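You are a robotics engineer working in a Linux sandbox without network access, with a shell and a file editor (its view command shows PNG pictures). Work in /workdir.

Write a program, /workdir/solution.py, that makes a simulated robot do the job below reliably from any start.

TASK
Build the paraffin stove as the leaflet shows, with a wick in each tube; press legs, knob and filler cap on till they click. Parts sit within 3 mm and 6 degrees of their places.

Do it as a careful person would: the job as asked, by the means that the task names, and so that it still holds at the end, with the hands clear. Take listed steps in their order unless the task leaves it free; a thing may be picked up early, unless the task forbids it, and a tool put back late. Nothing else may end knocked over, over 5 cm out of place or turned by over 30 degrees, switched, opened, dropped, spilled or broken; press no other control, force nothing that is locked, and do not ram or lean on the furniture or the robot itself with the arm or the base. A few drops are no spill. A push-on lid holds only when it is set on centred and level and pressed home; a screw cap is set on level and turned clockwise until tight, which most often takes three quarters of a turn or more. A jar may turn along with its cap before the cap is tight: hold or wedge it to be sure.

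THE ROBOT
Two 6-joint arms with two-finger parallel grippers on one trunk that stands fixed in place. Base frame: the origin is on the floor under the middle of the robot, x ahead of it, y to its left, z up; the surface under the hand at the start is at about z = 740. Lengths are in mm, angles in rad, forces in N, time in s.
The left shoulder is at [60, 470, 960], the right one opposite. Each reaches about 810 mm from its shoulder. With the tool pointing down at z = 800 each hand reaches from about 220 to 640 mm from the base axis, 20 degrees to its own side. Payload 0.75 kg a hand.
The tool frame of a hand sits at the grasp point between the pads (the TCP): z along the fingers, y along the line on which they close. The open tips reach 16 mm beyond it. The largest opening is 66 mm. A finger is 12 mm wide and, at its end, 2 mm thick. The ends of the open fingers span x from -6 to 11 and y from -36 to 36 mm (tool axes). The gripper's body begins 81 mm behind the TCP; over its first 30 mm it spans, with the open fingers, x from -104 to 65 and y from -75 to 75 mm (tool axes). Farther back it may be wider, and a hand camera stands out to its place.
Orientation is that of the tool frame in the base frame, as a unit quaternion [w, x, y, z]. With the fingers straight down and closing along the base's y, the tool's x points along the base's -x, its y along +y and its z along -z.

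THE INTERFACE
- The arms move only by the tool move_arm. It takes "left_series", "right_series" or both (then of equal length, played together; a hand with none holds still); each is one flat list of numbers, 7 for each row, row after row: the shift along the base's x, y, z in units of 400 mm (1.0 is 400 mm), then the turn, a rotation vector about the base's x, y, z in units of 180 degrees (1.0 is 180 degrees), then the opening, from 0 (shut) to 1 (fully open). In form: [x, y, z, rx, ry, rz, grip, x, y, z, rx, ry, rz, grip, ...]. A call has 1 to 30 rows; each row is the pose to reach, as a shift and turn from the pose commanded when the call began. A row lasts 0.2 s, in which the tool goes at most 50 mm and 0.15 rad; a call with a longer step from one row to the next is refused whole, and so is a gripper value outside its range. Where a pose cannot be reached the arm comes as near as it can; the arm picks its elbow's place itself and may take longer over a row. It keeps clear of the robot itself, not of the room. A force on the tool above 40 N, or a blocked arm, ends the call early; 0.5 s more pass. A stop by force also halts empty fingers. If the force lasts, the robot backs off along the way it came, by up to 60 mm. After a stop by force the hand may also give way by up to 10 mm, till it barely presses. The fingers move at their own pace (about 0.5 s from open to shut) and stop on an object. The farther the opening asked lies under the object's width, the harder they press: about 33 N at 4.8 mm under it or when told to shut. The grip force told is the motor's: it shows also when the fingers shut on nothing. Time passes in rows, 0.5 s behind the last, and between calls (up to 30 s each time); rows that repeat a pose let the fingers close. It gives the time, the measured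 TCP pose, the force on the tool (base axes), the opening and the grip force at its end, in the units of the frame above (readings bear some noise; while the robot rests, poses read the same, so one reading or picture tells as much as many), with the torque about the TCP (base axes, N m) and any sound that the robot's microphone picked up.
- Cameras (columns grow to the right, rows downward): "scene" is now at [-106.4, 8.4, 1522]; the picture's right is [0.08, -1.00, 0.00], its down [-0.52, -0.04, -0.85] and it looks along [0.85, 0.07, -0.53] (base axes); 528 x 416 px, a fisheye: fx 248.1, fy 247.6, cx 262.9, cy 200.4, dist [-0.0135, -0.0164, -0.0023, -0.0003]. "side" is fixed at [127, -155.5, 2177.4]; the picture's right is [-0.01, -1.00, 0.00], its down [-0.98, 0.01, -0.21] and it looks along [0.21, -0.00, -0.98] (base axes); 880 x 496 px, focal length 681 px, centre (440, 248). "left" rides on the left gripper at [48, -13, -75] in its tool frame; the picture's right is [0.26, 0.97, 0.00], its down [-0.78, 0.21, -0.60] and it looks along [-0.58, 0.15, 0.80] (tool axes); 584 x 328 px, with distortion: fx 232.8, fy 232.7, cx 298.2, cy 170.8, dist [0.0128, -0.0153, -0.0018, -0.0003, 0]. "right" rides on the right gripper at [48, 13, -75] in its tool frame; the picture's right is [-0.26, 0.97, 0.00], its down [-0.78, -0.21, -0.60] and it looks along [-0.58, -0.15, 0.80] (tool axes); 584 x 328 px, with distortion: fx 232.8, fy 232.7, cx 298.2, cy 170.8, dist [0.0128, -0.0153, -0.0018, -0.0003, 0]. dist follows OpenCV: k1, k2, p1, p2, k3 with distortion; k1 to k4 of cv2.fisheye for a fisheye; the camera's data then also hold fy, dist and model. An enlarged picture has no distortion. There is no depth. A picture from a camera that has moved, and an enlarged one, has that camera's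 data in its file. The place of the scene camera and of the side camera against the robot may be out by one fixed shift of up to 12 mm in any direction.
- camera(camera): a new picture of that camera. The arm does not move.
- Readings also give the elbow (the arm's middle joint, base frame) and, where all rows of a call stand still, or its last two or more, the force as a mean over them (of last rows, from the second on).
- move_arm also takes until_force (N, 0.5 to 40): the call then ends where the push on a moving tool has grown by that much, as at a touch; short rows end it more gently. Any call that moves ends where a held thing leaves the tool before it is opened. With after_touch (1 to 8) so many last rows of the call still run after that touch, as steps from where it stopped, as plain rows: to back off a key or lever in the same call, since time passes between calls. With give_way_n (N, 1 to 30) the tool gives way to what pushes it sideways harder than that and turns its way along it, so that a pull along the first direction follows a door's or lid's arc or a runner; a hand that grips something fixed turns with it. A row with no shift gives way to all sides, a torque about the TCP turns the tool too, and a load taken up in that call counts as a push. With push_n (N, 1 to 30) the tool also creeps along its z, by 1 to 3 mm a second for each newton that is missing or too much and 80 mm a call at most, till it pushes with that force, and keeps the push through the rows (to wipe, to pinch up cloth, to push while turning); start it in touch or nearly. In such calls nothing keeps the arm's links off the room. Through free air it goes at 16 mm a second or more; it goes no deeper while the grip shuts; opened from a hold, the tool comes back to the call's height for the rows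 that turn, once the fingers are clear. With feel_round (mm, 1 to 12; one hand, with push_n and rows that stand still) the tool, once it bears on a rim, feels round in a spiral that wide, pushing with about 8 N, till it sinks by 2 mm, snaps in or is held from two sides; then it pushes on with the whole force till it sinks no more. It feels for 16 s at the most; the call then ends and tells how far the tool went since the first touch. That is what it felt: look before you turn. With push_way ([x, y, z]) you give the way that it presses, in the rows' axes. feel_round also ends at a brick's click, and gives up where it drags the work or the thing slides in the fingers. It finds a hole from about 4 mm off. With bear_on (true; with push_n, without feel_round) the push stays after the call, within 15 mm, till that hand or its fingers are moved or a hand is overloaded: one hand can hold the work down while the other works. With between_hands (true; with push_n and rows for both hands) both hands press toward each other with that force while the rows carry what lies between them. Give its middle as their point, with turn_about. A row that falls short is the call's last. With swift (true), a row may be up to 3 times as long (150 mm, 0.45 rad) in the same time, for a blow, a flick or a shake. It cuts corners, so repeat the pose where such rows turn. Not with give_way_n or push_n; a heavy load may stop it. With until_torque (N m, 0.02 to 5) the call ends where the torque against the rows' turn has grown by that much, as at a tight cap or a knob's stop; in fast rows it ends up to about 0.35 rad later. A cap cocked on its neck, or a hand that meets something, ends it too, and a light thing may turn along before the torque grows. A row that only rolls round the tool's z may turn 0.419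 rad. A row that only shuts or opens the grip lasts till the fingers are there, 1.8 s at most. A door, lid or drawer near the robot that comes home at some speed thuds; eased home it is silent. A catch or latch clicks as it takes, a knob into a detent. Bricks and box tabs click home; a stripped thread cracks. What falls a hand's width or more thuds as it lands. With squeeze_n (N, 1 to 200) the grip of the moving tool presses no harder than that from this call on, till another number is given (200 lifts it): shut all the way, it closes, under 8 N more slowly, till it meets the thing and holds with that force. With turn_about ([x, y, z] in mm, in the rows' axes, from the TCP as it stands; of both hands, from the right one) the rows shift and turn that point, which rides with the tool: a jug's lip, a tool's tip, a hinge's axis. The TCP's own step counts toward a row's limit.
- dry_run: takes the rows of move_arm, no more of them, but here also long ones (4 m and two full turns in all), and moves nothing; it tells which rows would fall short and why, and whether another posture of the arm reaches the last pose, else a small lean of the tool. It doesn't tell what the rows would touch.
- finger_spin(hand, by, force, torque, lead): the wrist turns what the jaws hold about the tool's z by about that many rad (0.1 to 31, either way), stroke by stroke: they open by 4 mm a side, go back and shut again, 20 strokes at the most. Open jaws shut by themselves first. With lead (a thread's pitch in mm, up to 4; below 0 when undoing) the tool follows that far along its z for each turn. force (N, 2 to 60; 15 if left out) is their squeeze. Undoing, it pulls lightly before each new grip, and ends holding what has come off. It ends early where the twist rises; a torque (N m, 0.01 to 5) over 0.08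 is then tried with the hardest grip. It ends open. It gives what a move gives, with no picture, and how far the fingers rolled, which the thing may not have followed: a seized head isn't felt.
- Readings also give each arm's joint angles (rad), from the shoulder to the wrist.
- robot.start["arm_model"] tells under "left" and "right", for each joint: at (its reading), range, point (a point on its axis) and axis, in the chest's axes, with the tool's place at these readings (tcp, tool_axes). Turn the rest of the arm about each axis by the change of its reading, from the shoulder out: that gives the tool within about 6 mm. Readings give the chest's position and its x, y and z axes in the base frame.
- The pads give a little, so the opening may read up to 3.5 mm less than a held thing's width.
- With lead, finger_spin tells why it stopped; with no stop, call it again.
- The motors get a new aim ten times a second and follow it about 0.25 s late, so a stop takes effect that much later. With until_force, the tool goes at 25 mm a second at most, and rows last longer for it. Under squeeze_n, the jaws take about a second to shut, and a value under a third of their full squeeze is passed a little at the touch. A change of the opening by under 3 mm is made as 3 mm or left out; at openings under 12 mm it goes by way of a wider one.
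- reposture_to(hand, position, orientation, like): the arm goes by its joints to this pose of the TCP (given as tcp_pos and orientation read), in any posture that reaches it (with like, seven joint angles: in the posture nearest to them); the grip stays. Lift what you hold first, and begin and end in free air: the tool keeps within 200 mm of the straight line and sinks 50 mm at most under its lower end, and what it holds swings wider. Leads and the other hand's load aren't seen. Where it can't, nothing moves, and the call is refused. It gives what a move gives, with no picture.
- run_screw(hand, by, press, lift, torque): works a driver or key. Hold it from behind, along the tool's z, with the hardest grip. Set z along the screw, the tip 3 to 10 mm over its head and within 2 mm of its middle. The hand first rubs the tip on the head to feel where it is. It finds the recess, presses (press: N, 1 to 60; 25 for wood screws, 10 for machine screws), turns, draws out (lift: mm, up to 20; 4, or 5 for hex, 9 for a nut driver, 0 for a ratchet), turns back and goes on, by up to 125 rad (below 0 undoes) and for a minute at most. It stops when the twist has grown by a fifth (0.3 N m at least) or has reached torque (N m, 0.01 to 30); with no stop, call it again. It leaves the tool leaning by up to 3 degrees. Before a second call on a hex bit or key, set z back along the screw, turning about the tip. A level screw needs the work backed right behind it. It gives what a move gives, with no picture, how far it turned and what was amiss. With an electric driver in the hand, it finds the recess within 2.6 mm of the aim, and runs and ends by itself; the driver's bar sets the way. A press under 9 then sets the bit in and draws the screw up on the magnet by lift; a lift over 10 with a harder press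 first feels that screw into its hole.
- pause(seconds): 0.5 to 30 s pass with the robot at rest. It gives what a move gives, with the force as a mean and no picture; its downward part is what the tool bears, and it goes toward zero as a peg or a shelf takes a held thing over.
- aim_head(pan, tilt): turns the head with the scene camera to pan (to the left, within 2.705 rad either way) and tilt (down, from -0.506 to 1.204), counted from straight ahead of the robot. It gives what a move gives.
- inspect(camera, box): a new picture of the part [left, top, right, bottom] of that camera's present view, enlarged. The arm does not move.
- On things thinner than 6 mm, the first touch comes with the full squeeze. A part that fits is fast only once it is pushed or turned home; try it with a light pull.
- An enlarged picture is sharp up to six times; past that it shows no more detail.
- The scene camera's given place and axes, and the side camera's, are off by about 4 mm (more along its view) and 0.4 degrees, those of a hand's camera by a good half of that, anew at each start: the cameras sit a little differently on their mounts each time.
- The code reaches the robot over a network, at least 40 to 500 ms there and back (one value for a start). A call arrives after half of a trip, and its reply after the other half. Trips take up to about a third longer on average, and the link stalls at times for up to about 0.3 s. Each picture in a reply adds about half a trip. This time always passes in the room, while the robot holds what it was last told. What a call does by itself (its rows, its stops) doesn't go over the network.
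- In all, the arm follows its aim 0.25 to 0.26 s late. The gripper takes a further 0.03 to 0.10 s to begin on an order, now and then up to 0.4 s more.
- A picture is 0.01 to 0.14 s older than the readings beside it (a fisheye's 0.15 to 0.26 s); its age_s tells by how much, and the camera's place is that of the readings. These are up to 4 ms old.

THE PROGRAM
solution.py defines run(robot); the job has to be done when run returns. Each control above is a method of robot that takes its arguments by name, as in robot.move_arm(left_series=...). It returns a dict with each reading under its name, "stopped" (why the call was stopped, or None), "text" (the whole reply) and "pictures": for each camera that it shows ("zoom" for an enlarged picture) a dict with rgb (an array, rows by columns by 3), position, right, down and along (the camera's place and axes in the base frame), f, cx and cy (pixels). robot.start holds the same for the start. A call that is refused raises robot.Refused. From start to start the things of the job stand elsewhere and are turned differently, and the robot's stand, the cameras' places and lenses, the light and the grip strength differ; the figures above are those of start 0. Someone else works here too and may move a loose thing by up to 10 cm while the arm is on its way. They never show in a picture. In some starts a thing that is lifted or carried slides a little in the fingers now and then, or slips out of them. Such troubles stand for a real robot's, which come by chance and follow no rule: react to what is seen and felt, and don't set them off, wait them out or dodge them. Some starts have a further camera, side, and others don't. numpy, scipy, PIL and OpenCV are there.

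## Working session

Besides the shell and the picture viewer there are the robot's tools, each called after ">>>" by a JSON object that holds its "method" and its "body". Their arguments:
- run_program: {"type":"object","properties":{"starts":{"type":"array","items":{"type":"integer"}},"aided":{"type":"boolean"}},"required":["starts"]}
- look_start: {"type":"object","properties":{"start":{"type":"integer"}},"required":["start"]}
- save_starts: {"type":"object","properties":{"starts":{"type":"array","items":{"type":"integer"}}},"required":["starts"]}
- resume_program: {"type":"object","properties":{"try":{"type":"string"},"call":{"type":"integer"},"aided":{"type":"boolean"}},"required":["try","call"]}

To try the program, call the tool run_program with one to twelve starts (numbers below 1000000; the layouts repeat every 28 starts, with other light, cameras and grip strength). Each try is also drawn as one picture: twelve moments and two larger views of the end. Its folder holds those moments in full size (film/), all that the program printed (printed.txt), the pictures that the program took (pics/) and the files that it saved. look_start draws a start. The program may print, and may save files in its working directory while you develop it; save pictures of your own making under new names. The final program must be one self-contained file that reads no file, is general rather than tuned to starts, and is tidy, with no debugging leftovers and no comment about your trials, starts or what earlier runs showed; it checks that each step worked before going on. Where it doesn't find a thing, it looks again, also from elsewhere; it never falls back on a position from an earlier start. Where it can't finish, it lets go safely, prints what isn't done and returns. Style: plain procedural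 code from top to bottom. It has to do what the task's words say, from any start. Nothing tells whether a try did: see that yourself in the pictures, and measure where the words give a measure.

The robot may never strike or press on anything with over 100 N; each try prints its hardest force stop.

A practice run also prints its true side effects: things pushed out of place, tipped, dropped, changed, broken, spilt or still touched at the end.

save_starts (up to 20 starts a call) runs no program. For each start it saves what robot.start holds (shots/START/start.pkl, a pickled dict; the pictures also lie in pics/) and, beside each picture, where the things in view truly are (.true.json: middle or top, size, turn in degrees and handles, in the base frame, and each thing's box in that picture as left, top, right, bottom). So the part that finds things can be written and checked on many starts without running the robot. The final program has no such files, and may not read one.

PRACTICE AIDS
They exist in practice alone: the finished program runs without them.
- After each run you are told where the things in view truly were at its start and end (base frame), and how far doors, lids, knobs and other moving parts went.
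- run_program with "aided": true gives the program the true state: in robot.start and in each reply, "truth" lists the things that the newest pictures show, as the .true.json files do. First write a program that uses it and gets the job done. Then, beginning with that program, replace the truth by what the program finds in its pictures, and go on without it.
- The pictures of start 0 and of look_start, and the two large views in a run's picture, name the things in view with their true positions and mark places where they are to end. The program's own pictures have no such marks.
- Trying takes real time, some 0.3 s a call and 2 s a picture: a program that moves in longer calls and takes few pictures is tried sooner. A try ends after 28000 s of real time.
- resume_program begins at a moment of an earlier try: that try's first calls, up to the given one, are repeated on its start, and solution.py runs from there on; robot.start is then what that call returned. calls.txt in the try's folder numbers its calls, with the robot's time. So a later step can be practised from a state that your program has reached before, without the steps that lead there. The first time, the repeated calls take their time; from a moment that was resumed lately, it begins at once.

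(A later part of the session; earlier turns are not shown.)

```bash
cd /workdir; ls; wc -l src/*.py dev/*.py; cat build.sh; cat runs/015_start11/calls.txt | tail -30; cat runs/015_start11/printed.txt | tail -40
```

```text
D.pkl
Vs.pkl
Vs2.pkl
Vs3.pkl
ba.py
ba2.py
ba3.py
ba4.py
ba5.py
build.sh
cam.py
dev
fit0.py
kin.py
lib.py
pics
pv.py
runs
shots
solution.py
src
start0
t1.py
t10.py
t2.py
t3.py
t4.py
t5.py
t6.py
t7.py
t8.py
t9.py
t_fing.py
t_fing2.py
t_fing3.py
t_mont.py
t_read.py
t_read2.py
t_stats.py
t_surv.py
t_view.py
  152 src/a_core.py
  183 src/b_shapes.py
  250 src/c_vision.py
  256 src/d_motion.py
   77 src/dbg.py
   78 src/e_calib.py
  185 src/f_find.py
   92 src/g_plan.py
  264 src/h_work.py
   21 dev/common.py
   24 dev/e1.py
   19 dev/e2.py
   12 dev/e3.py
   29 dev/e4.py
   22 dev/e5.py
   18 dev/e6.py
   38 dev/exp0.py
   18 dev/exp1.py
 1738 total
#!/bin/bash
cd /workdir; cat src/[a-z]_*.py src/dbg.py > lib.py
[ -n "$1" ] && cat lib.py dev/common.py $1 > solution.py
python3 -c "import ast;ast.parse(open('solution.py').read())"
113 174.6 s move_arm
114 174.8 s inspect
115 177.4 s reposture_to
116 179.4 s reposture_to
117 181.8 s reposture_to
118 182.1 s inspect
119 186.6 s reposture_to
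120 188.2 s reposture_to
121 188.4 s inspect
122 193.2 s reposture_to
123 193.5 s inspect
124 195.6 s move_arm
125 196.8 s reposture_to
126 198.2 s reposture_to
127 199.3 s reposture_to
128 200.5 s move_arm
129 200.8 s inspect
130 202.7 s move_arm
131 204.0 s move_arm
132 205.4 s move_arm
133 206.8 s move_arm
134 207.0 s inspect
135 208.8 s move_arm
136 210.2 s move_arm
137 211.5 s move_arm
138 212.9 s move_arm
139 214.3 s move_arm
140 215.8 s move_arm
141 217.6 s move_arm
142 219.6 s move_arm
[0] plan_transfer filler cap right -12.5 t20u [ 0.  0. 11.]
[6]   fit1 CAP [6] sc 0.79 n 84 [-1.65 -0.23  2.45] [-0.71 -1.09 -0.03]
[11]   fit2 CAP [6, 11] sc 0.80 n 152 [-0.37 -0.25 -0.06] [-1.78  2.29 -0.  ]
Traceback (most recent call last):
  File "solution.py", line 1534, in guarded
    try: job(Spy(robot))
         ~~~^^^^^^^^^^^^
  File "solution.py", line 1571, in job
    do(named('filler cap')[0], tank, shift(*NECK, 59))
    ~~^^^^^^^^^^^^^^^^^^^^^^^^^^^^^^^^^^^^^^^^^^^^^^^^
  File "solution.py", line 1563, in do
    if pick_up(t, plan): break
       ~~~~~~~^^^^^^^^^
  File "solution.py", line 1548, in g
    r = f(*a, **k); say(name, *show(r, *a, **k)); return r
  File "solution.py", line 1270, in pick_up
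    raise Trouble(f'the fingers missed the {thing.name}')
<run_path>.Trouble: the fingers missed the filler cap

[19] real time 143.07
```

```bash
cd /workdir; cat src/a_core.py src/b_shapes.py
```

```text
"""Builds the paraffin stove: knob, filler cap, wicks, sleeves, wind shield, flame spreader, legs and pot stand.

All places are measured by fitting edge models of the parts to the pictures. Both arms are first calibrated on the
tank. One hand then carries a part while the other hand's camera watches it go in. Poses are 4 x 4 matrices in mm.
"""
import cv2
import numpy as np
from scipy.optimize import least_squares
from scipy.spatial.transform import Rotation


class Record:
    """A bundle of named values."""

    def __init__(self, **values):
        vars(self).update(values)


class Trouble(Exception):
    """A step did not work out."""


DEG = np.pi / 180
UP = np.array([0., 0., 1.])
RNG = np.random.default_rng(0)
WORLD = Record(robot=None, arms=[], things=[], tank=None, board=None, table=None, scene_fix=np.eye(4), scene=None, views=[],
               worker=None, clicks=0)


# ---------------------------------------------------------------- poses

def shift(x, y=None, z=None):
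    p = np.asarray(x, float) if y is None else np.stack(np.broadcast_arrays(x, y, z), -1)
    T = np.tile(np.eye(4), p.shape[:-1] + (1, 1))
    T[..., :3, 3] = p
    return T


def spin(axis, angle):
    angle = np.asarray(angle, float)
    T = np.tile(np.eye(4), angle.shape + (1, 1))
    i, j = (axis + 1) % 3, (axis + 2) % 3
    T[..., i, i] = T[..., j, j] = np.cos(angle)
    T[..., j, i] = np.sin(angle)
    T[..., i, j] = -np.sin(angle)
    return T


def twist(x, pivot=np.zeros(3)):
    """Turns by the rotation vector x[3:] about the pivot and shifts by x[:3]."""
    T = np.eye(4)
    T[:3, :3] = Rotation.from_rotvec(x[3:]).as_matrix()
    T[:3, 3] = x[:3] + pivot - T[:3, :3] @ pivot
    return T


def gap(A, B, point=np.zeros(3)):
    """Shift of a body's point and turn of the body on the way from pose B to pose A."""
    return np.r_[carry(A, point) - carry(B, point), Rotation.from_matrix(A[:3, :3] @ B[:3, :3].T).as_rotvec()]


def inv(T):
    return np.linalg.inv(T)


def carry(T, points):
    points = np.asarray(points, float)
    if points.ndim == 1:
        return T[..., :3, :3] @ points + T[..., :3, 3]
    return points @ np.swapaxes(T[..., :3, :3], -1, -2) + T[..., None, :3, 3]


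def norm(v):
    return np.linalg.norm(v, axis=-1)


def unit(v):
    return v / (norm(v)[..., None] + 1e-12)


def polar(radius, angle, z=0.):
    return np.stack(np.broadcast_arrays(radius * np.cos(angle), radius * np.sin(angle), z), -1)


def swing(a, b, pivot):
    """The smallest turn about the pivot that takes direction a to direction b."""
    axis = np.cross(a, b)
    return twist(np.r_[0, 0, 0, unit(axis) * np.arctan2(norm(axis), a @ b)], pivot)


# ---------------------------------------------------------------- arm kinematics

JOINTS = [0, 1, 3, 4, 5, 6]
LOWEST = np.array([-1.9, -1.3, 0.35, -2.7, -1.75, -2.95])
HIGHEST = np.array([1.9, 1.15, 2.9, 2.7, 2.0, 2.95])
ELBOW = np.array([59.55, 0., 300.])
FOREARM, HAND, LONGEST = 300., 199.74, 592.
PAD = np.array([4., 0., 10.])
STIFFNESS = np.array([157., 200., 350., 50., 117., 25.])


def links(arm, q):
    """Upper arm, forearm and tool as the robot itself reckons them."""
    q = np.asarray(q)
    upper = shift(arm.shoulder) @ spin(2, q[..., 0]) @ spin(1, q[..., 1])
    fore = upper @ shift(ELBOW) @ spin(1, q[..., 2])
    wrist = fore @ shift(FOREARM * UP) @ spin(2, q[..., 3]) @ spin(1, q[..., 4]) @ spin(2, q[..., 5])
    return upper, fore, wrist @ shift(HAND * UP)


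def tool_pose(arm, q=None):
    """Where the tool truly is."""
    return arm.base @ links(arm, (arm.q if q is None else q) + arm.offset)[2]


def solve_read(arm, T, bend):
    """Joint angles for tool poses as the robot reckons them; bend is the sign of the wrist's pitch."""
    w = carry(T, -HAND * UP) - arm.shoulder
    d, upper = np.minimum(norm(w), 605.), norm(ELBOW)
    lean = np.arctan2(norm(w[..., :2]), w[..., 2])
    q1 = np.arctan2(w[..., 1], w[..., 0])
    q2 = lean - np.arccos(np.clip((upper ** 2 + d * d - FOREARM ** 2) / (2 * upper * d), -1, 1))
    q2 = q2 - np.arctan2(ELBOW[0], ELBOW[2])
    q3 = lean + np.arccos(np.clip((FOREARM ** 2 + d * d - upper ** 2) / (2 * FOREARM * d), -1, 1)) - q2
    M = spin(1, -q2 - q3) @ spin(2, -q1) @ T
    return np.stack([q1, q2, q3, np.arctan2(bend * M[..., 1, 2], bend * M[..., 0, 2]),
                     bend * np.arccos(np.clip(M[..., 2, 2], -1, 1)),
                     np.arctan2(bend * M[..., 2, 1], -bend * M[..., 2, 0])], -1)


def solve(arm, T, bend=None):
    """Joint angles that bring the tool truly to T."""
    bend = np.sign(arm.q[4] + arm.offset[4]) if bend is None else bend
    return solve_read(arm, inv(arm.base) @ T, bend) - arm.offset


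def stretch(q):
    """Distance from shoulder to wrist."""
    fold = q[..., 2] - np.arctan2(ELBOW[0], ELBOW[2])
    return np.sqrt(ELBOW @ ELBOW + FOREARM ** 2 + 2 * norm(ELBOW) * FOREARM * np.cos(fold))


def reachable(q, spare=0.):
    inside = ((q > LOWEST + spare) & (q < HIGHEST - spare)).all(-1)
    return inside & (stretch(q) < LONGEST - 100 * spare) & (np.abs(q[..., 4]) > 0.17 + spare)


def jacobian(arm, q, point=np.zeros(3)):
    here = links(arm, q)[2]
    return np.array([gap(T, here, point) for T in links(arm, q + 1e-5 * np.eye(6))[2]]).T * 1e5


# ---------------------------------------------------------------- shapes

def tube(inner, outer, low, high, x=0., y=0.):
    return shift(x, y, (low + high) / 2), (outer, outer, (high - low) / 2), inner


def block(x0, x1, y0, y1, low, high, turn=0.):
    centre = shift((x0 + x1) / 2, (y0 + y1) / 2, (low + high) / 2)
    return spin(2, turn) @ centre, ((x1 - x0) / 2, (y1 - y0) / 2, (high - low) / 2), -1.


def frame_lines(x0, x1, y0, y1, z):
    corners = [(x0, y0, z), (x1, y0, z), (x1, y1, z), (x0, y1, z)]
    return [(corners[i - 1], corners[i]) for i in range(4)]


def model(solids, rings=(), sides=(), lines=(), wires=(), colour=None):
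    """Solids block the way and the view. Rings (radius, z, x, y), the outlines of upright round walls
    (radius, low, high, x, y), lines and rolled rims (radius, z) are what shows as edges. Beads stand for the
    part while it is carried."""
    beads = []
    for T, half, inner in solids:
        for z in np.linspace(-half[2], half[2], int(half[2] / 11) + 2):
            if inner < 0:
                beads.append(carry(T, [[x, y, z] for x in (-half[0], 0, half[0]) for y in (-half[1], half[1])]))
                continue
            for r in [half[0]] + ([inner] if half[0] - 20 > inner > 20 else []):
                beads.append(carry(T, polar(r, np.linspace(0, 2 * np.pi, int(r / 3.3) + 4, endpoint=False), z)))
    beads = np.vstack(beads)
    return Record(solids=solids, rings=[(*r, 0, 0)[:4] for r in rings], sides=[(*s, 0, 0)[:5] for s in sides],
                  lines=np.array(lines, float).reshape(-1, 2, 3), wires=wires, colour=colour, beads=beads,
                  middle=(beads.min(0) + beads.max(0)) / 2, height=beads[:, 2].max(), radius=norm(beads[:, :2]).max())


TUBES = polar(38.5, (22.5 + 45 * np.arange(8)) * DEG)[:, :2]
SOCKETS = polar(88., np.array([0, 120, 240]) * DEG)[:, :2]
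NECK, PIN = np.array([48.6, -76.2]), np.array([-108., 0.])
FINS = np.array([60, 180, 300]) * DEG

TANK = model(
    [tube(0, 112, 0, 44), tube(0, 104, 44, 54), tube(0, 85, 54, 61), tube(0, 74.5, 123, 126), tube(73, 74.5, 126, 132),
     tube(52.5, 54, 126, 132), tube(0, 21, 126, 135), tube(0, 25, 126, 130), tube(7.8, 11, 54, 72, *NECK),
     tube(0, 3, 88, 102, *PIN), block(-118, -20, -6.5, 6.5, 85, 88)]
    + [tube(4.25, 6.8, 60, 128.5, *p) for p in TUBES] + [tube(5.25, 8.9, 54, 84, *p) for p in SOCKETS],
    rings=[(21, 135), (74.5, 132), (74.5, 123), (54, 132), (54, 126), (7.8, 72, *NECK), (10.9, 70.5, *NECK),
           (2, 102, *PIN), (3, 88, *PIN)]
    + [(r, z, *p) for p in TUBES for r, z in ((4.25, 126.8), (6.8, 128.5))]
    + [(r, z, *p) for p in SOCKETS for r, z in ((5.25, 82.7), (8.9, 84))],
    sides=[(112, 10, 30), (11, 61, 70, *NECK), (3, 89, 100, *PIN)] + [(8.9, 66, 82, *p) for p in SOCKETS],
    lines=frame_lines(-118, -20, -6.5, 6.5, 88))
WICK = model([tube(0, 4, 0, 83)], rings=[(3, 83), (3, 0)], sides=[(3.95, 1, 82)], colour='white')
LEG = model([tube(0, 5, 0, 166), tube(0, 3, 166, 177)], rings=[(2, 177), (5, 166), (4, 0)],
            sides=[(5, 1, 166), (3, 167, 176)])
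KNOB = model([tube(0, 9.5, 0, 21), tube(0, 6.3, 21, 24)], rings=[(9.5, 0), (9.5, 21), (6.3, 24), (4, 0)],
             sides=[(9.5, 0, 21)], colour='red')
CAP = model([tube(0, 14.5, 0, 14.8), tube(0, 13.6, 14.8, 16)], rings=[(14.5, 0), (14.5, 14.8), (13.6, 16)],
            sides=[(14.6, 0, 14.8)], colour='yellow')
INNER, OUTER, SHIELD = (model([tube(r - 0.6, r + 0.2, 0, h - 1)], sides=[(r, 4, h - 4)], wires=[(r, 1.2), (r, h - 1.2)])
                        for r, h in ((27.6, 85), (48.5, 90), (69.1, 92)))
SPREADER = model([tube(0, 25, 0, 8), tube(0, 29.5, 8, 10.4), tube(0, 7, 10.4, 26.4), tube(0, 5.5, 26.4, 28)],
                 rings=[(25, 1.2), (29.5, 8), (29.5, 10.4), (7, 10.4), (7, 26.4), (5.5, 28)], sides=[(7, 11, 26)])
STAND = model([tube(56, 100, 0, 4)] + [block(46.5, 97.5, -3, 3, 4, 23.5, a) for a in FINS],
              rings=[(100, 4), (56, 4), (100, 0), (56, 0)] + [(3.6, 4, *p) for p in SOCKETS],
              lines=[carry(spin(2, a), [[x, y, z], [97.5, y, z]])
                     for a in FINS for y in (-3, 3) for x, z in ((56, 4), (46.5, 23.5))]
              + [carry(spin(2, a), [[x, y, 4], [x, y, 23.5]]) for a in FINS for y in (-3, 3) for x in (46.5, 97.5)])
WICK_HOLES = [(x, y) for y in (-54, -18, 18, 54) for x in (-22.5, 22.5)]
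LEG_HOLES = [(0, y) for y in (-40, 0, 40)]
WICK_RACK = model([block(-35, 35, -68, 68, 0, 30)], rings=[(3, 83, *p) for p in WICK_HOLES],
                  sides=[(4, 31, 82, *p) for p in WICK_HOLES], lines=frame_lines(-35, 35, -68, 68, 30))
LEG_RACK = model([block(-14, 14, -56, 56, 0, 40)], rings=[(2.5, 177, *p) for p in LEG_HOLES],
                 sides=[(5, 41, 166, *p) for p in LEG_HOLES], lines=frame_lines(-14, 14, -56, 56, 40))
BATTENS = model([block(-85, 85, y - 5, y + 5, -12, 0) for y in (-40, 40)])
BOARD = model([block(-205, 135, -375, 379, -12, 0)], lines=frame_lines(-205, 135, -375, 379, 0))
TABLE = model([block(-240, 600, -800, 800, -60, -12), block(165, 400, -130, 600, -12, 330)])
CART = model([block(-400, 150, -600, 600, 0, 840)])

GRIPPER = np.array([(0, y, -93, 17) for y in np.linspace(-62, 62, 7)]
                   + [(0, y, z, 30) for y in (-8, 8) for z in (-118, -148)] + [(0, 0, -178, 32), (0, 0, -205, 36)]
                   + [(x, y, z, 17) for x, z in ((-42, -112), (-62, -122), (-86, -112), (-88, -95)) for y in (-10, 10)]
                   + [(28, 0, -105, 13)], float)


def finger_edges(z):
    """Back edge, front edge, inner face and outer face of a shut finger at z in the tool frame."""
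    return (np.interp(z, [-75, -66, 16], [-26, -31, -1]), np.interp(z, [-75, -62, -50, -39, 16], [18, 30, 32, 22, 10]),
            0.102 * (16 - z), np.minimum(2 + 0.38 * (16 - z), 27))


def finger_balls():
    balls = []
    for z in (15, 11, 5, -3, -13, -26, -40, -54, -69):
        back, front, inner, outer = finger_edges(z)
        r = (outer - inner) / 2
        balls += [(x, side * (inner + r), z, r) for x in np.linspace(back + .7 * r, front - .7 * r, 3) for side in (1, -1)]
    return np.array(balls)


FINGERS = finger_balls()


def hand_balls(arm, width):
    fingers = FINGERS + np.outer(np.sign(FINGERS[:, 1]), [0, width / 2, 0, 0])
    lens = arm.mount[:3, 3]
    return np.vstack([fingers, GRIPPER, [(*(lens + [3, 0, -7]), 13), (*(lens + [-6, 0, -22]), 10)]])


def arm_balls(arm, q, width=None, load=None):
    """Balls (x, y, z, radius) that cover hand, forearm, upper arm and load, for any number of postures."""
    upper, fore, tool = (arm.base @ T for T in links(arm, q + arm.offset))
    groups = [(tool, hand_balls(arm, arm.width if width is None else width)),
              (fore, np.array([(0, 0, z, 44 if z == 0 else 34) for z in np.linspace(0, 280, 8)])),
              (upper, np.array([(0, 0, z, 44) for z in np.linspace(0, 300, 7)] + [(0, 0, -50, 70)]))]
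    if load is not None:
        groups.append((tool, np.c_[load, np.zeros(len(load))]))
    centres = np.concatenate([carry(T, balls[:, :3]) for T, balls in groups], -2)
    return centres, np.concatenate([balls[:, 3] for _, balls in groups])


def pack(bodies):
    """Solids of the bodies (model, pose), as arrays."""
    solids = [(T @ S, half, inner) for shape, T in bodies for S, half, inner in shape.solids]
    into = inv(np.array([s[0] for s in solids]))
    return Record(turn=into[:, :3, :3].transpose(2, 1, 0).reshape(3, -1).astype(np.float32),
                  move=into[:, :3, 3].T.astype(np.float32), half=np.array([s[1] for s in solids], np.float32).T,
                  inner=np.array([s[2] for s in solids], np.float32))


def pose_of(thing):
    return tool_pose(thing.arm) @ thing.hold if thing.arm else thing.pose


def room(*without):
    """All that is known to stand about, but for the things named."""
    bodies = [(t.shape, pose_of(t)) for t in WORLD.things if t.pose is not None and t not in without]
    return pack(bodies + [(CART, np.eye(4))])


def screens(*without):
    """What may stand in the way of a view."""
    return room(WORLD.board, WORLD.table, *without)


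def local(points, solids):
    return (points.astype(np.float32) @ solids.turn).reshape(points.shape[:-1] + solids.move.shape) + solids.move


def distance(points, solids):
    """Distance from each point to the nearest solid."""
    flat, out = points.reshape(-1, 3), []
    for i in range(0, len(flat), 2000):
        p = local(flat[i:i + 2000], solids)
        r, d = np.sqrt(p[:, 0] ** 2 + p[:, 1] ** 2), np.abs(p) - solids.half
        wall = np.maximum(np.where(solids.inner > 0, solids.inner - r, -99), r - solids.half[0])
        d[:, 0] = np.where(solids.inner < 0, d[:, 0], wall)
        d[:, 1, solids.inner >= 0] = -99
        out.append((np.sqrt((np.maximum(d, 0) ** 2).sum(1)) + np.minimum(d.max(1), 0)).min(1))
    return np.concatenate(out).reshape(points.shape[:-1])


def blocked(points, eye, solids, skin=0.6):
    """Which points lie behind a solid, seen from the eye."""
    o = local(points, solids)
    d = local(eye, solids) - o + 1e-6
    half = solids.half - np.array([[skin / 2], [skin / 2], [skin / 3]])
    a, b = (-half - o) / d, (half - o) / d
    near = np.maximum(np.minimum(a, b).max(1), skin / norm(points - eye)[:, None])
    far = np.minimum(np.maximum(a, b).min(1), 1)
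    closest = np.clip(-(o[:, :2] * d[:, :2]).sum(1) / (d[:, :2] ** 2).sum(1), near, far)
    r_min, r_near, r_far = (np.hypot(o[:, 0] + t * d[:, 0], o[:, 1] + t * d[:, 1]) for t in (closest, near, far))
    in_wall = (r_min < half[0]) & (np.maximum(r_near, r_far) > solids.inner + skin / 2)
    return ((near < far) & ((solids.inner < 0) | in_wall)).any(1)


def shaded(points, eye, centres, radii):
    """Which points lie behind one of the balls, seen from the eye."""
    keep = norm(centres - eye) > radii + 4
    c, reach = centres[keep] - eye, norm(points - eye)[:, None]
    along = unit(points - eye) @ c.T
    t = np.clip(along, 0, reach)
    return ((c * c).sum(1) - 2 * t * along + t * t < (radii[keep] + 1.5) ** 2).any(1)
```

```bash
cd /workdir; cat src/c_vision.py src/e_calib.py
```

```text
# ---------------------------------------------------------------- pictures

def picture_pose(p):
    T = shift(p['position'])
    T[:3, :3] = Rotation.from_matrix(np.array([p['right'], p['down'], p['along']], float).T).as_matrix()
    return T


def develop(p, arm):
    """A picture with its lens, its place and the arms as they stood."""
    pic = Record(rgb=np.asarray(p['rgb']), arm=arm, given=picture_pose(p), f=np.array([p['f'], p.get('fy', p['f'])]),
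                 centre=np.array([p['cx'], p['cy']]), lens=p.get('model'), dist=p.get('dist'), fields={},
                 doubt=0.4 if arm else 1.5, fix=np.eye(4))
    if arm:
        arm.q = settle_reading(arm, arm.q, pic.given @ inv(arm.given_mount), 0.1)
        pic.q = arm.q
    pic.stance = [(a, a.q, a.width) for a in WORLD.arms]
    return pic


def snap(arm, box=None):
    """A new picture from a hand's camera or, with no arm given, from the scene camera."""
    name = arm.side if arm else 'scene'
    if box is None:
        return develop(WORLD.robot.camera(camera=name)['pictures'][name], arm)
    return develop(WORLD.robot.inspect(camera=name, box=[int(b) for b in box])['pictures']['zoom'], arm)


def camera_pose(pic):
    return pic.fix @ (tool_pose(pic.arm, pic.q) @ pic.arm.mount if pic.arm else WORLD.scene_fix @ pic.given)


def pixels(pic, points, camera=None):
    p = carry(inv(camera_pose(pic) if camera is None else camera), points)
    flat = p[..., :2] / np.maximum(p[..., 2:], 1e-3)
    r = np.minimum(norm(flat), 50)[..., None] + 1e-9
    if pic.lens == 'fisheye':
        a = np.arctan(r)
        flat = unit(flat) * a * np.polyval([*pic.dist[::-1], 1], a * a)
    elif pic.lens:
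        k1, k2, p1, p2, k3 = pic.dist
        r2, x, y = np.minimum(r * r, 3.), flat[..., :1], flat[..., 1:]
        skew = np.concatenate([2 * p1 * x * y + p2 * (r2 + 2 * x * x), p1 * (r2 + 2 * y * y) + 2 * p2 * x * y], -1)
        flat = flat * np.polyval([k3, k2, k1, 1], r2) + skew * (r2 < 3)
    return pic.centre + pic.f * flat


def in_frame(pic, uv, border=3):
    return ((uv > border) & (uv < np.array(pic.rgb.shape[1::-1]) - 1 - border)).all(-1)


def zoom(arm, points, margin):
    """An enlarged picture that shows the points with so many mm around them."""
    whole = arm.whole if arm else WORLD.scene
    camera = tool_pose(arm) @ arm.mount if arm else camera_pose(whole)
    around = np.vstack([np.eye(3), -np.eye(3)]) * margin
    uv = pixels(whole, (np.reshape(points, (-1, 1, 3)) + around).reshape(-1, 3), camera)
    size = np.array(whole.rgb.shape[1::-1], float)
    low, high = np.clip(uv.min(0), 0, size), np.clip(uv.max(0), 0, size)
    shape = size if arm else np.full(2, size[0])
    half = np.minimum(shape * np.clip(((high - low) / shape).max(), 1 / 6, 0.9), size) / 2
    middle = np.clip((low + high) / 2, half, size - half)
    return snap(arm, np.r_[middle - half, middle + half].round())


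def sample(image, uv):
    flat = np.clip(uv, -9, 9999).reshape(-1, 2).astype(np.float32)
    grid = np.resize(flat, (len(flat) // 1000 + 1, 1000, 2))
    values = cv2.remap(image, grid, None, cv2.INTER_LINEAR)
    return values.reshape(-1, *image.shape[2:])[:len(flat)].reshape(uv.shape[:-1] + image.shape[2:])


def edge_field(pic, blur):
    """Thin edges as vectors of twice their angle, spread over so many pixels."""
    if 'thin' not in pic.fields:
        tone = cv2.GaussianBlur(np.sqrt(pic.rgb.astype(np.float32) + 4), (0, 0), 0.9)
        gx, gy = cv2.Sobel(tone, -1, 1, 0) / 8, cv2.Sobel(tone, -1, 0, 1) / 8
        z = ((gx + 1j * gy) ** 2).sum(2)
        strength, angle = np.abs(z).astype(np.float32), np.angle(z) / 2
        here = np.dstack(np.meshgrid(np.arange(z.shape[1]), np.arange(z.shape[0])))
        step = np.dstack([np.cos(angle), np.sin(angle)])
        crest = (strength >= sample(strength, here + step)) & (strength >= sample(strength, here - step))
        pic.grain = 3 * np.sqrt(np.percentile(strength, 35)) + 0.04
        z = z * crest / (strength + pic.grain ** 2)
        pic.fields.update(tone=tone, thin=np.dstack([z.real, z.imag]).astype(np.float32))
    if blur not in pic.fields:
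        pic.fields[blur] = cv2.GaussianBlur(pic.fields['thin'], (0, 0), blur) * np.float32(2.5 * blur)
    return pic.fields[blur]


def edge_score(pic, uv, normals, blur):
    doubled = np.stack([normals[..., 0] ** 2 - normals[..., 1] ** 2, 2 * normals[..., 0] * normals[..., 1]], -1)
    return np.clip((sample(edge_field(pic, blur), uv) * doubled).sum(-1), -0.3, 1)


def tint(shape, pic, uv):
    """How strongly the picture shows the model's colour at these pixels; above 0 is enough."""
    if shape.colour is None:
        return np.zeros(uv.shape[:-1])
    if shape.colour not in pic.fields:
        r, g, b = cv2.GaussianBlur(pic.rgb.astype(np.float32), (0, 0), 1.5).transpose(2, 0, 1)
        pic.fields[shape.colour] = {'red': (r - np.maximum(g, b)) / (r + 15) - 0.45,
                                    'yellow': (g - b - np.abs(r - g)) / (g + 15) - 0.25,
                                    'white': np.log((b + 10) / (cv2.blur(b, (61, 61)) + 10)) / 3}[shape.colour]
    return np.clip(sample(pic.fields[shape.colour], uv), -0.5, 0.2)


def core(shape):
    """Some points inside a round, solid part."""
    return polar(0.4 * shape.radius, np.arange(7) * 2.4, np.linspace(0.2, 0.8, 7) * shape.height)


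def outline(shape, eye, spacing):
    """Points on the model's edges with their directions, for an eye in the model's frame."""
    points, ways = [], []
    lines = list(shape.lines)
    for r, z, x, y in shape.rings:
        a = np.linspace(0, 2 * np.pi, int(np.clip(2 * np.pi * r / spacing, 6, 22 + r)), endpoint=False)
        points.append(polar(r, a, z) + [x, y, 0])
        ways.append(polar(1, a + np.pi / 2))
    for r, z in shape.wires:
        a = np.linspace(0, 2 * np.pi, int(np.clip(2 * np.pi * r / spacing, 6, 22 + r)), endpoint=False)
        across = 1.2 * unit(np.cross(polar(1, a + np.pi / 2), polar(r, a, z) - eye))
        points += [polar(r, a, z) + across, polar(r, a, z) - across]
        ways += [polar(1, a + np.pi / 2)] * 2
    for r, low, high, x, y in shape.sides:
        d = eye[:2] - [x, y]
        for a in np.arctan2(d[1], d[0]) + np.array([1, -1]) * np.arccos(min(1, r / (norm(d) + 1e-6))):
            lines.append(polar(r, a, np.array([low, high])) + [x, y, 0])
    for a, b in lines:
        n = int(np.clip(norm(b - a) / spacing, 2, 40))
        points.append(a + np.outer((np.arange(n) + .5) / n, b - a))
        ways.append(np.tile(unit(b - a), (n, 1)))
    return np.vstack(points), np.vstack(ways)


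def robot_balls(stance):
    balls = [arm_balls(arm, q, width) for arm, q, width in stance]
    return np.vstack([b[0] for b in balls]), np.concatenate([b[1] for b in balls])


def sightings(shape, T, pic, others):
    """The edge points that the picture should show, and how they move in it with the model's pose."""
    camera, pivot = camera_pose(pic), carry(T, shape.middle)
    eye = camera[:3, 3]
    scale = pic.f[0] / max(norm(pivot - eye), 50)
    points, ways = outline(shape, carry(inv(T), eye), 5 / scale)
    points, ways = carry(T, points), ways @ T[:3, :3].T
    keep = in_frame(pic, pixels(pic, points, camera)) & (np.abs((ways * unit(points - eye)).sum(1)) < 0.97)
    if others is not None:
        keep &= ~blocked(points, eye, pack([(shape, T)])) & ~blocked(points, eye, others)
        keep &= ~shaded(points, eye, *robot_balls(pic.stance))
    points, ways = points[keep], ways[keep]
    uv = pixels(pic, points, camera)
    slope = np.stack([pixels(pic, points + 0.01 * e, camera) - uv for e in np.eye(3)], -1) * 100
    along = unit((slope @ ways[..., None])[..., 0])
    J = np.concatenate([slope, np.cross((points - pivot)[:, None], slope)], -1)
    return Record(pic=pic, uv=uv, normals=along[:, ::-1] * [1, -1], J=J, scale=scale, slip=pic.doubt * scale)


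def slack(shifts, turns, point=None, axes=np.eye(3)):
    """How unsure a pose is: mm along and degrees about the axes, turning about the point or the model's middle."""
    return [(np.broadcast_to(shifts, 3), np.broadcast_to(turns, 3) * DEG, point, axes)]


def spread(slacks, pivot):
    columns = []
    for shifts, turns, point, axes in slacks:
        lever = np.zeros(3) if point is None else pivot - point
        columns += [np.r_[a * s, 0, 0, 0] for a, s in zip(axes.T, shifts)]
        columns += [np.r_[np.cross(a, lever), a] * t for a, t in zip(axes.T, turns)]
    return np.linalg.cholesky(np.transpose(columns) @ np.array(columns) + np.diag([1e-6] * 3 + [1e-10] * 3))


def stacked(seen, L):
    """Pixel shifts for all unknowns: the pose, and a small shift of each picture."""
    for i, s in enumerate(seen):
        s.A = np.concatenate([s.J @ L, np.zeros((len(s.uv), 2, 2 * len(seen)))], -1)
        s.A[:, :, 6 + 2 * i:8 + 2 * i] = s.slip * np.eye(2)
    return np.vstack([(s.A * s.normals[..., None]).sum(1) for s in seen])


def climb(seen, L, start):
    """Random search from many guesses, on ever sharper edges, for the pose that suits the pictures best."""
    across = stacked(seen, L)
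    metric, stride = across.T @ across / len(across), len(across) // 260 + 1

    def merit(x, blur):
        total = [edge_score(s.pic, s.uv[::stride] + np.tensordot(x, s.A[::stride], (-1, -1)), s.normals[::stride], blur)
                 for s in seen]
        return np.concatenate(total, -1).mean(-1) - 0.004 * (x * x).sum(-1)

    wander = np.sqrt(np.trace(metric))
    blurs = [b for b in (12, 6, 3, 1.5) if b < max(wander / 3.5, 3.1)]
    x = np.vstack([start, 1.2 * RNG.normal(size=(1500, len(start)))])
    x = x[np.r_[0, np.argsort(-merit(x, blurs[0]))[:31]]]
    for blur in blurs:
        step = np.linalg.cholesky(np.linalg.inv(metric / (0.6 * blur) ** 2 + 5 * np.eye(len(start))))
        for size in (1, 1, 0.7, 0.7, 0.4):
            tries = x[:, None] + size * RNG.normal(size=(len(x), 14, len(start))) @ step.T
            tries[:, 0] = x
            merits = merit(tries, blur)
            x = tries[np.arange(len(x)), merits.argmax(1)]
        x = x[np.argsort(-merits.max(1))[:max(8, len(x) * 2 // 3)]]
    return x[0]


def nearest_edges(s, uv, reach):
    """For each point the way along its normal to the best edge nearby, and a weight."""
    edge_field(s.pic, 1.5)
    steps = np.arange(-reach - 1, reach + 1.01, 0.5)
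    line = uv[:, None] + steps[:, None] * s.normals[:, None]
    tone = sum(sample(s.pic.fields['tone'], line + k * s.normals[:, None, ::-1] * [1, -1]) for k in (-1.5, 0, 1.5)) / 3
    g = norm(tone[:, 2:] - tone[:, :-2])
    left, mid, right = g[:, :-2], g[:, 1:-1], g[:, 2:]
    merit = mid * (mid >= left) * (mid >= right) * np.exp(-(steps[2:-2] / reach) ** 2 * 1.5)
    pick = np.arange(len(uv)), merit.argmax(1)
    bend = np.minimum(left[pick] - 2 * mid[pick] + right[pick], -1e-6)
    way = steps[2:-2][pick[1]] + 0.5 * np.clip(0.5 * (left[pick] - right[pick]) / bend, -1, 1)
    return way, (merit[pick] > 0) * mid[pick] ** 2 / (mid[pick] ** 2 + s.pic.grain ** 2) * in_frame(s.pic, uv)


def fit(shape, guess, slacks, pics, others):
    """The model's pose by the pictures, with a score from 0 to 1 for how well its edges are borne out."""
    pivot = carry(guess, shape.middle)
    L = spread(slacks, pivot)
    x, T = np.zeros(6 + 2 * len(pics)), guess
    for reach in (None, None, 3, 2, 2):
        seen = [sightings(shape, T, pic, others) for pic in pics]
        if sum(len(s.uv) for s in seen) < 10:
            return Record(pose=guess, score=0., count=0, seen=seen)
        across = stacked(seen, L)
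        for s in seen:
            s.uv = s.uv - s.A[..., :6] @ x[:6]
        if reach is None:
            x = climb(seen, L, x)
        else:
            found = [nearest_edges(s, s.uv + s.A @ x, reach) for s in seen]
            goal = across @ x + np.concatenate([f[0] for f in found])
            noise = np.concatenate([np.full(len(s.uv), np.hypot(0.5, 0.12 * s.scale)) for s in seen])
            for _ in range(6):
                weight = np.concatenate([f[1] for f in found]) / (noise ** 2 + (across @ x - goal) ** 2) / 3
                info = across.T @ (across * weight[:, None])
                x = np.linalg.solve(info + np.eye(len(x)), across.T @ (weight * goal))
        T = twist(L @ x[:6], pivot) @ guess
    scores = np.concatenate([edge_score(s.pic, s.uv + s.A @ x, s.normals, 1.5) for s in seen])
    return Record(pose=T, score=scores.mean(), count=len(scores), seen=seen, x=x, stray=norm(x[:6]),
                  cover=L @ np.linalg.inv(info + np.eye(len(x)))[:6, :6] @ L.T)


# ---------------------------------------------------------------- calibration

FINGER_EDGES = [[(9.8, 33, 16), (-0.9, 33, 16)], [(-0.9, 33, 16), (-19.4, 38.2, -35)], [(8.5, 37.6, 15), (19.4, 58.4, -37)]]
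OPEN_FINGERS = model([tube(0, 1, 0, 1)], lines=np.vstack([FINGER_EDGES, np.multiply(FINGER_EDGES, [1, -1, 1])]))


def find_mount(arm, pic):
    """How the camera sits on the hand, by the outline of the open fingers."""
    tool = tool_pose(arm, pic.q)
    pic.doubt = 0.
    seen = fit(OPEN_FINGERS, tool, slack([1.7, 1.7, 3], 0.2, camera_pose(pic)[:3, 3], tool[:3, :3]), [pic], None)
    pic.doubt = 0.4
    arm.mount_slack = np.array([0.3] * 3 + [0.15 * DEG] * 3) if seen.score > 0.5 else np.array([2.] * 3 + [0.2 * DEG] * 3)
    arm.mount = arm.mount_guess = inv(seen.pose) @ camera_pose(pic) if seen.score > 0.5 else arm.mount
    return seen


def adjust():
    """Fits the arms' bases, joint zeros and camera mounts, and the tank's place, to all views of the tank."""
    arm_slack = np.r_[[5.] * 3, [0.5 * DEG] * 3, np.array([1, 1, 1, 2.5, 2.5, 2.5]) * DEG]
    first, before = WORLD.tank_guess, WORLD.tank.pose

    def misses(x):
        for arm, y in zip(WORLD.arms, x[4:].reshape(2, 18)):
            y = y * np.r_[arm_slack, arm.mount_slack]
            arm.base, arm.offset = twist(y[:6], arm.shoulder), y[6:12]
            arm.mount = arm.mount_guess @ twist(y[12:])
        WORLD.tank.pose = twist(np.r_[x[:3] * 15, 0, 0, x[3] * 5 * DEG], first[:3, 3]) @ first
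        out = [v.weight @ gap(tool_pose(v.arm, v.q) @ v.arm.mount @ v.tank, WORLD.tank.pose, TANK.middle)
               for v in WORLD.views]
        return np.concatenate([r / (1 + (r @ r) / 60) ** 0.25 for r in out] + [x])

    WORLD.errors = least_squares(misses, WORLD.errors, max_nfev=12).x
    misfit = norm(misses(WORLD.errors)[:6 * len(WORLD.views)].reshape(-1, 6))
    change = WORLD.tank.pose @ inv(before)
    WORLD.scene_fix = change @ WORLD.scene_fix
    for thing in WORLD.things:
        if thing.pose is not None and thing is not WORLD.tank:
            thing.pose = change @ thing.pose
    return misfit


def note_view(pic, seen):
    camera, pivot = camera_pose(pic), carry(seen.pose, TANK.middle)
    floor = spread(slack(0.15, 0.08) + slack(0.1, 0.04, camera[:3, 3]), pivot)
    weight = inv(np.linalg.cholesky(seen.cover + floor @ floor.T))
    WORLD.views.append(Record(arm=pic.arm, q=pic.q, tank=inv(camera) @ seen.pose, weight=weight))


def calibrate(arm):
    """Looks at the tank from many postures and learns where the hand truly is."""
    tank = WORLD.tank
    lever = np.array([2, 2, 2, 1, 1.5, 0.6])
    taken = []
    for attempt in range(16):
        target = carry(tank.pose, [0, 0, 105])
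        options = lookouts(arm, target, (190, 300), (15 * DEG, 62 * DEG), spare=75 if len(taken) < 3 else 45)
        if not len(options):
            continue
        novelty = np.min([norm((options - q) * lever) for q in taken], 0) if taken else 0
        travel(arm, options[np.argmax(novelty - 0.35 * norm((options - arm.q) * lever))])
        steady(arm)
        doubt = 1 / (1 + len(taken))
        pic = zoom(arm, target, 90 + 30 * doubt)
        wrist = carry(tool_pose(arm), -HAND * UP)
        pic.doubt = 0.
        seen = fit(TANK, tank.pose, slack(2 + 7 * doubt, 1 + doubt) + slack(0, 2.3 * doubt, wrist), [pic], screens(tank))
        if seen.score > 0.42 and seen.count > 120:
            taken.append(arm.q)
            note_view(pic, seen)
            misfit = adjust()
        if len(taken) == 9:
            break
    if len(taken) < 6 or np.median(misfit[-len(taken):]) > 5:
        raise Trouble(f'the {arm.side} arm could not be calibrated')
    arm.calibrated = True
```

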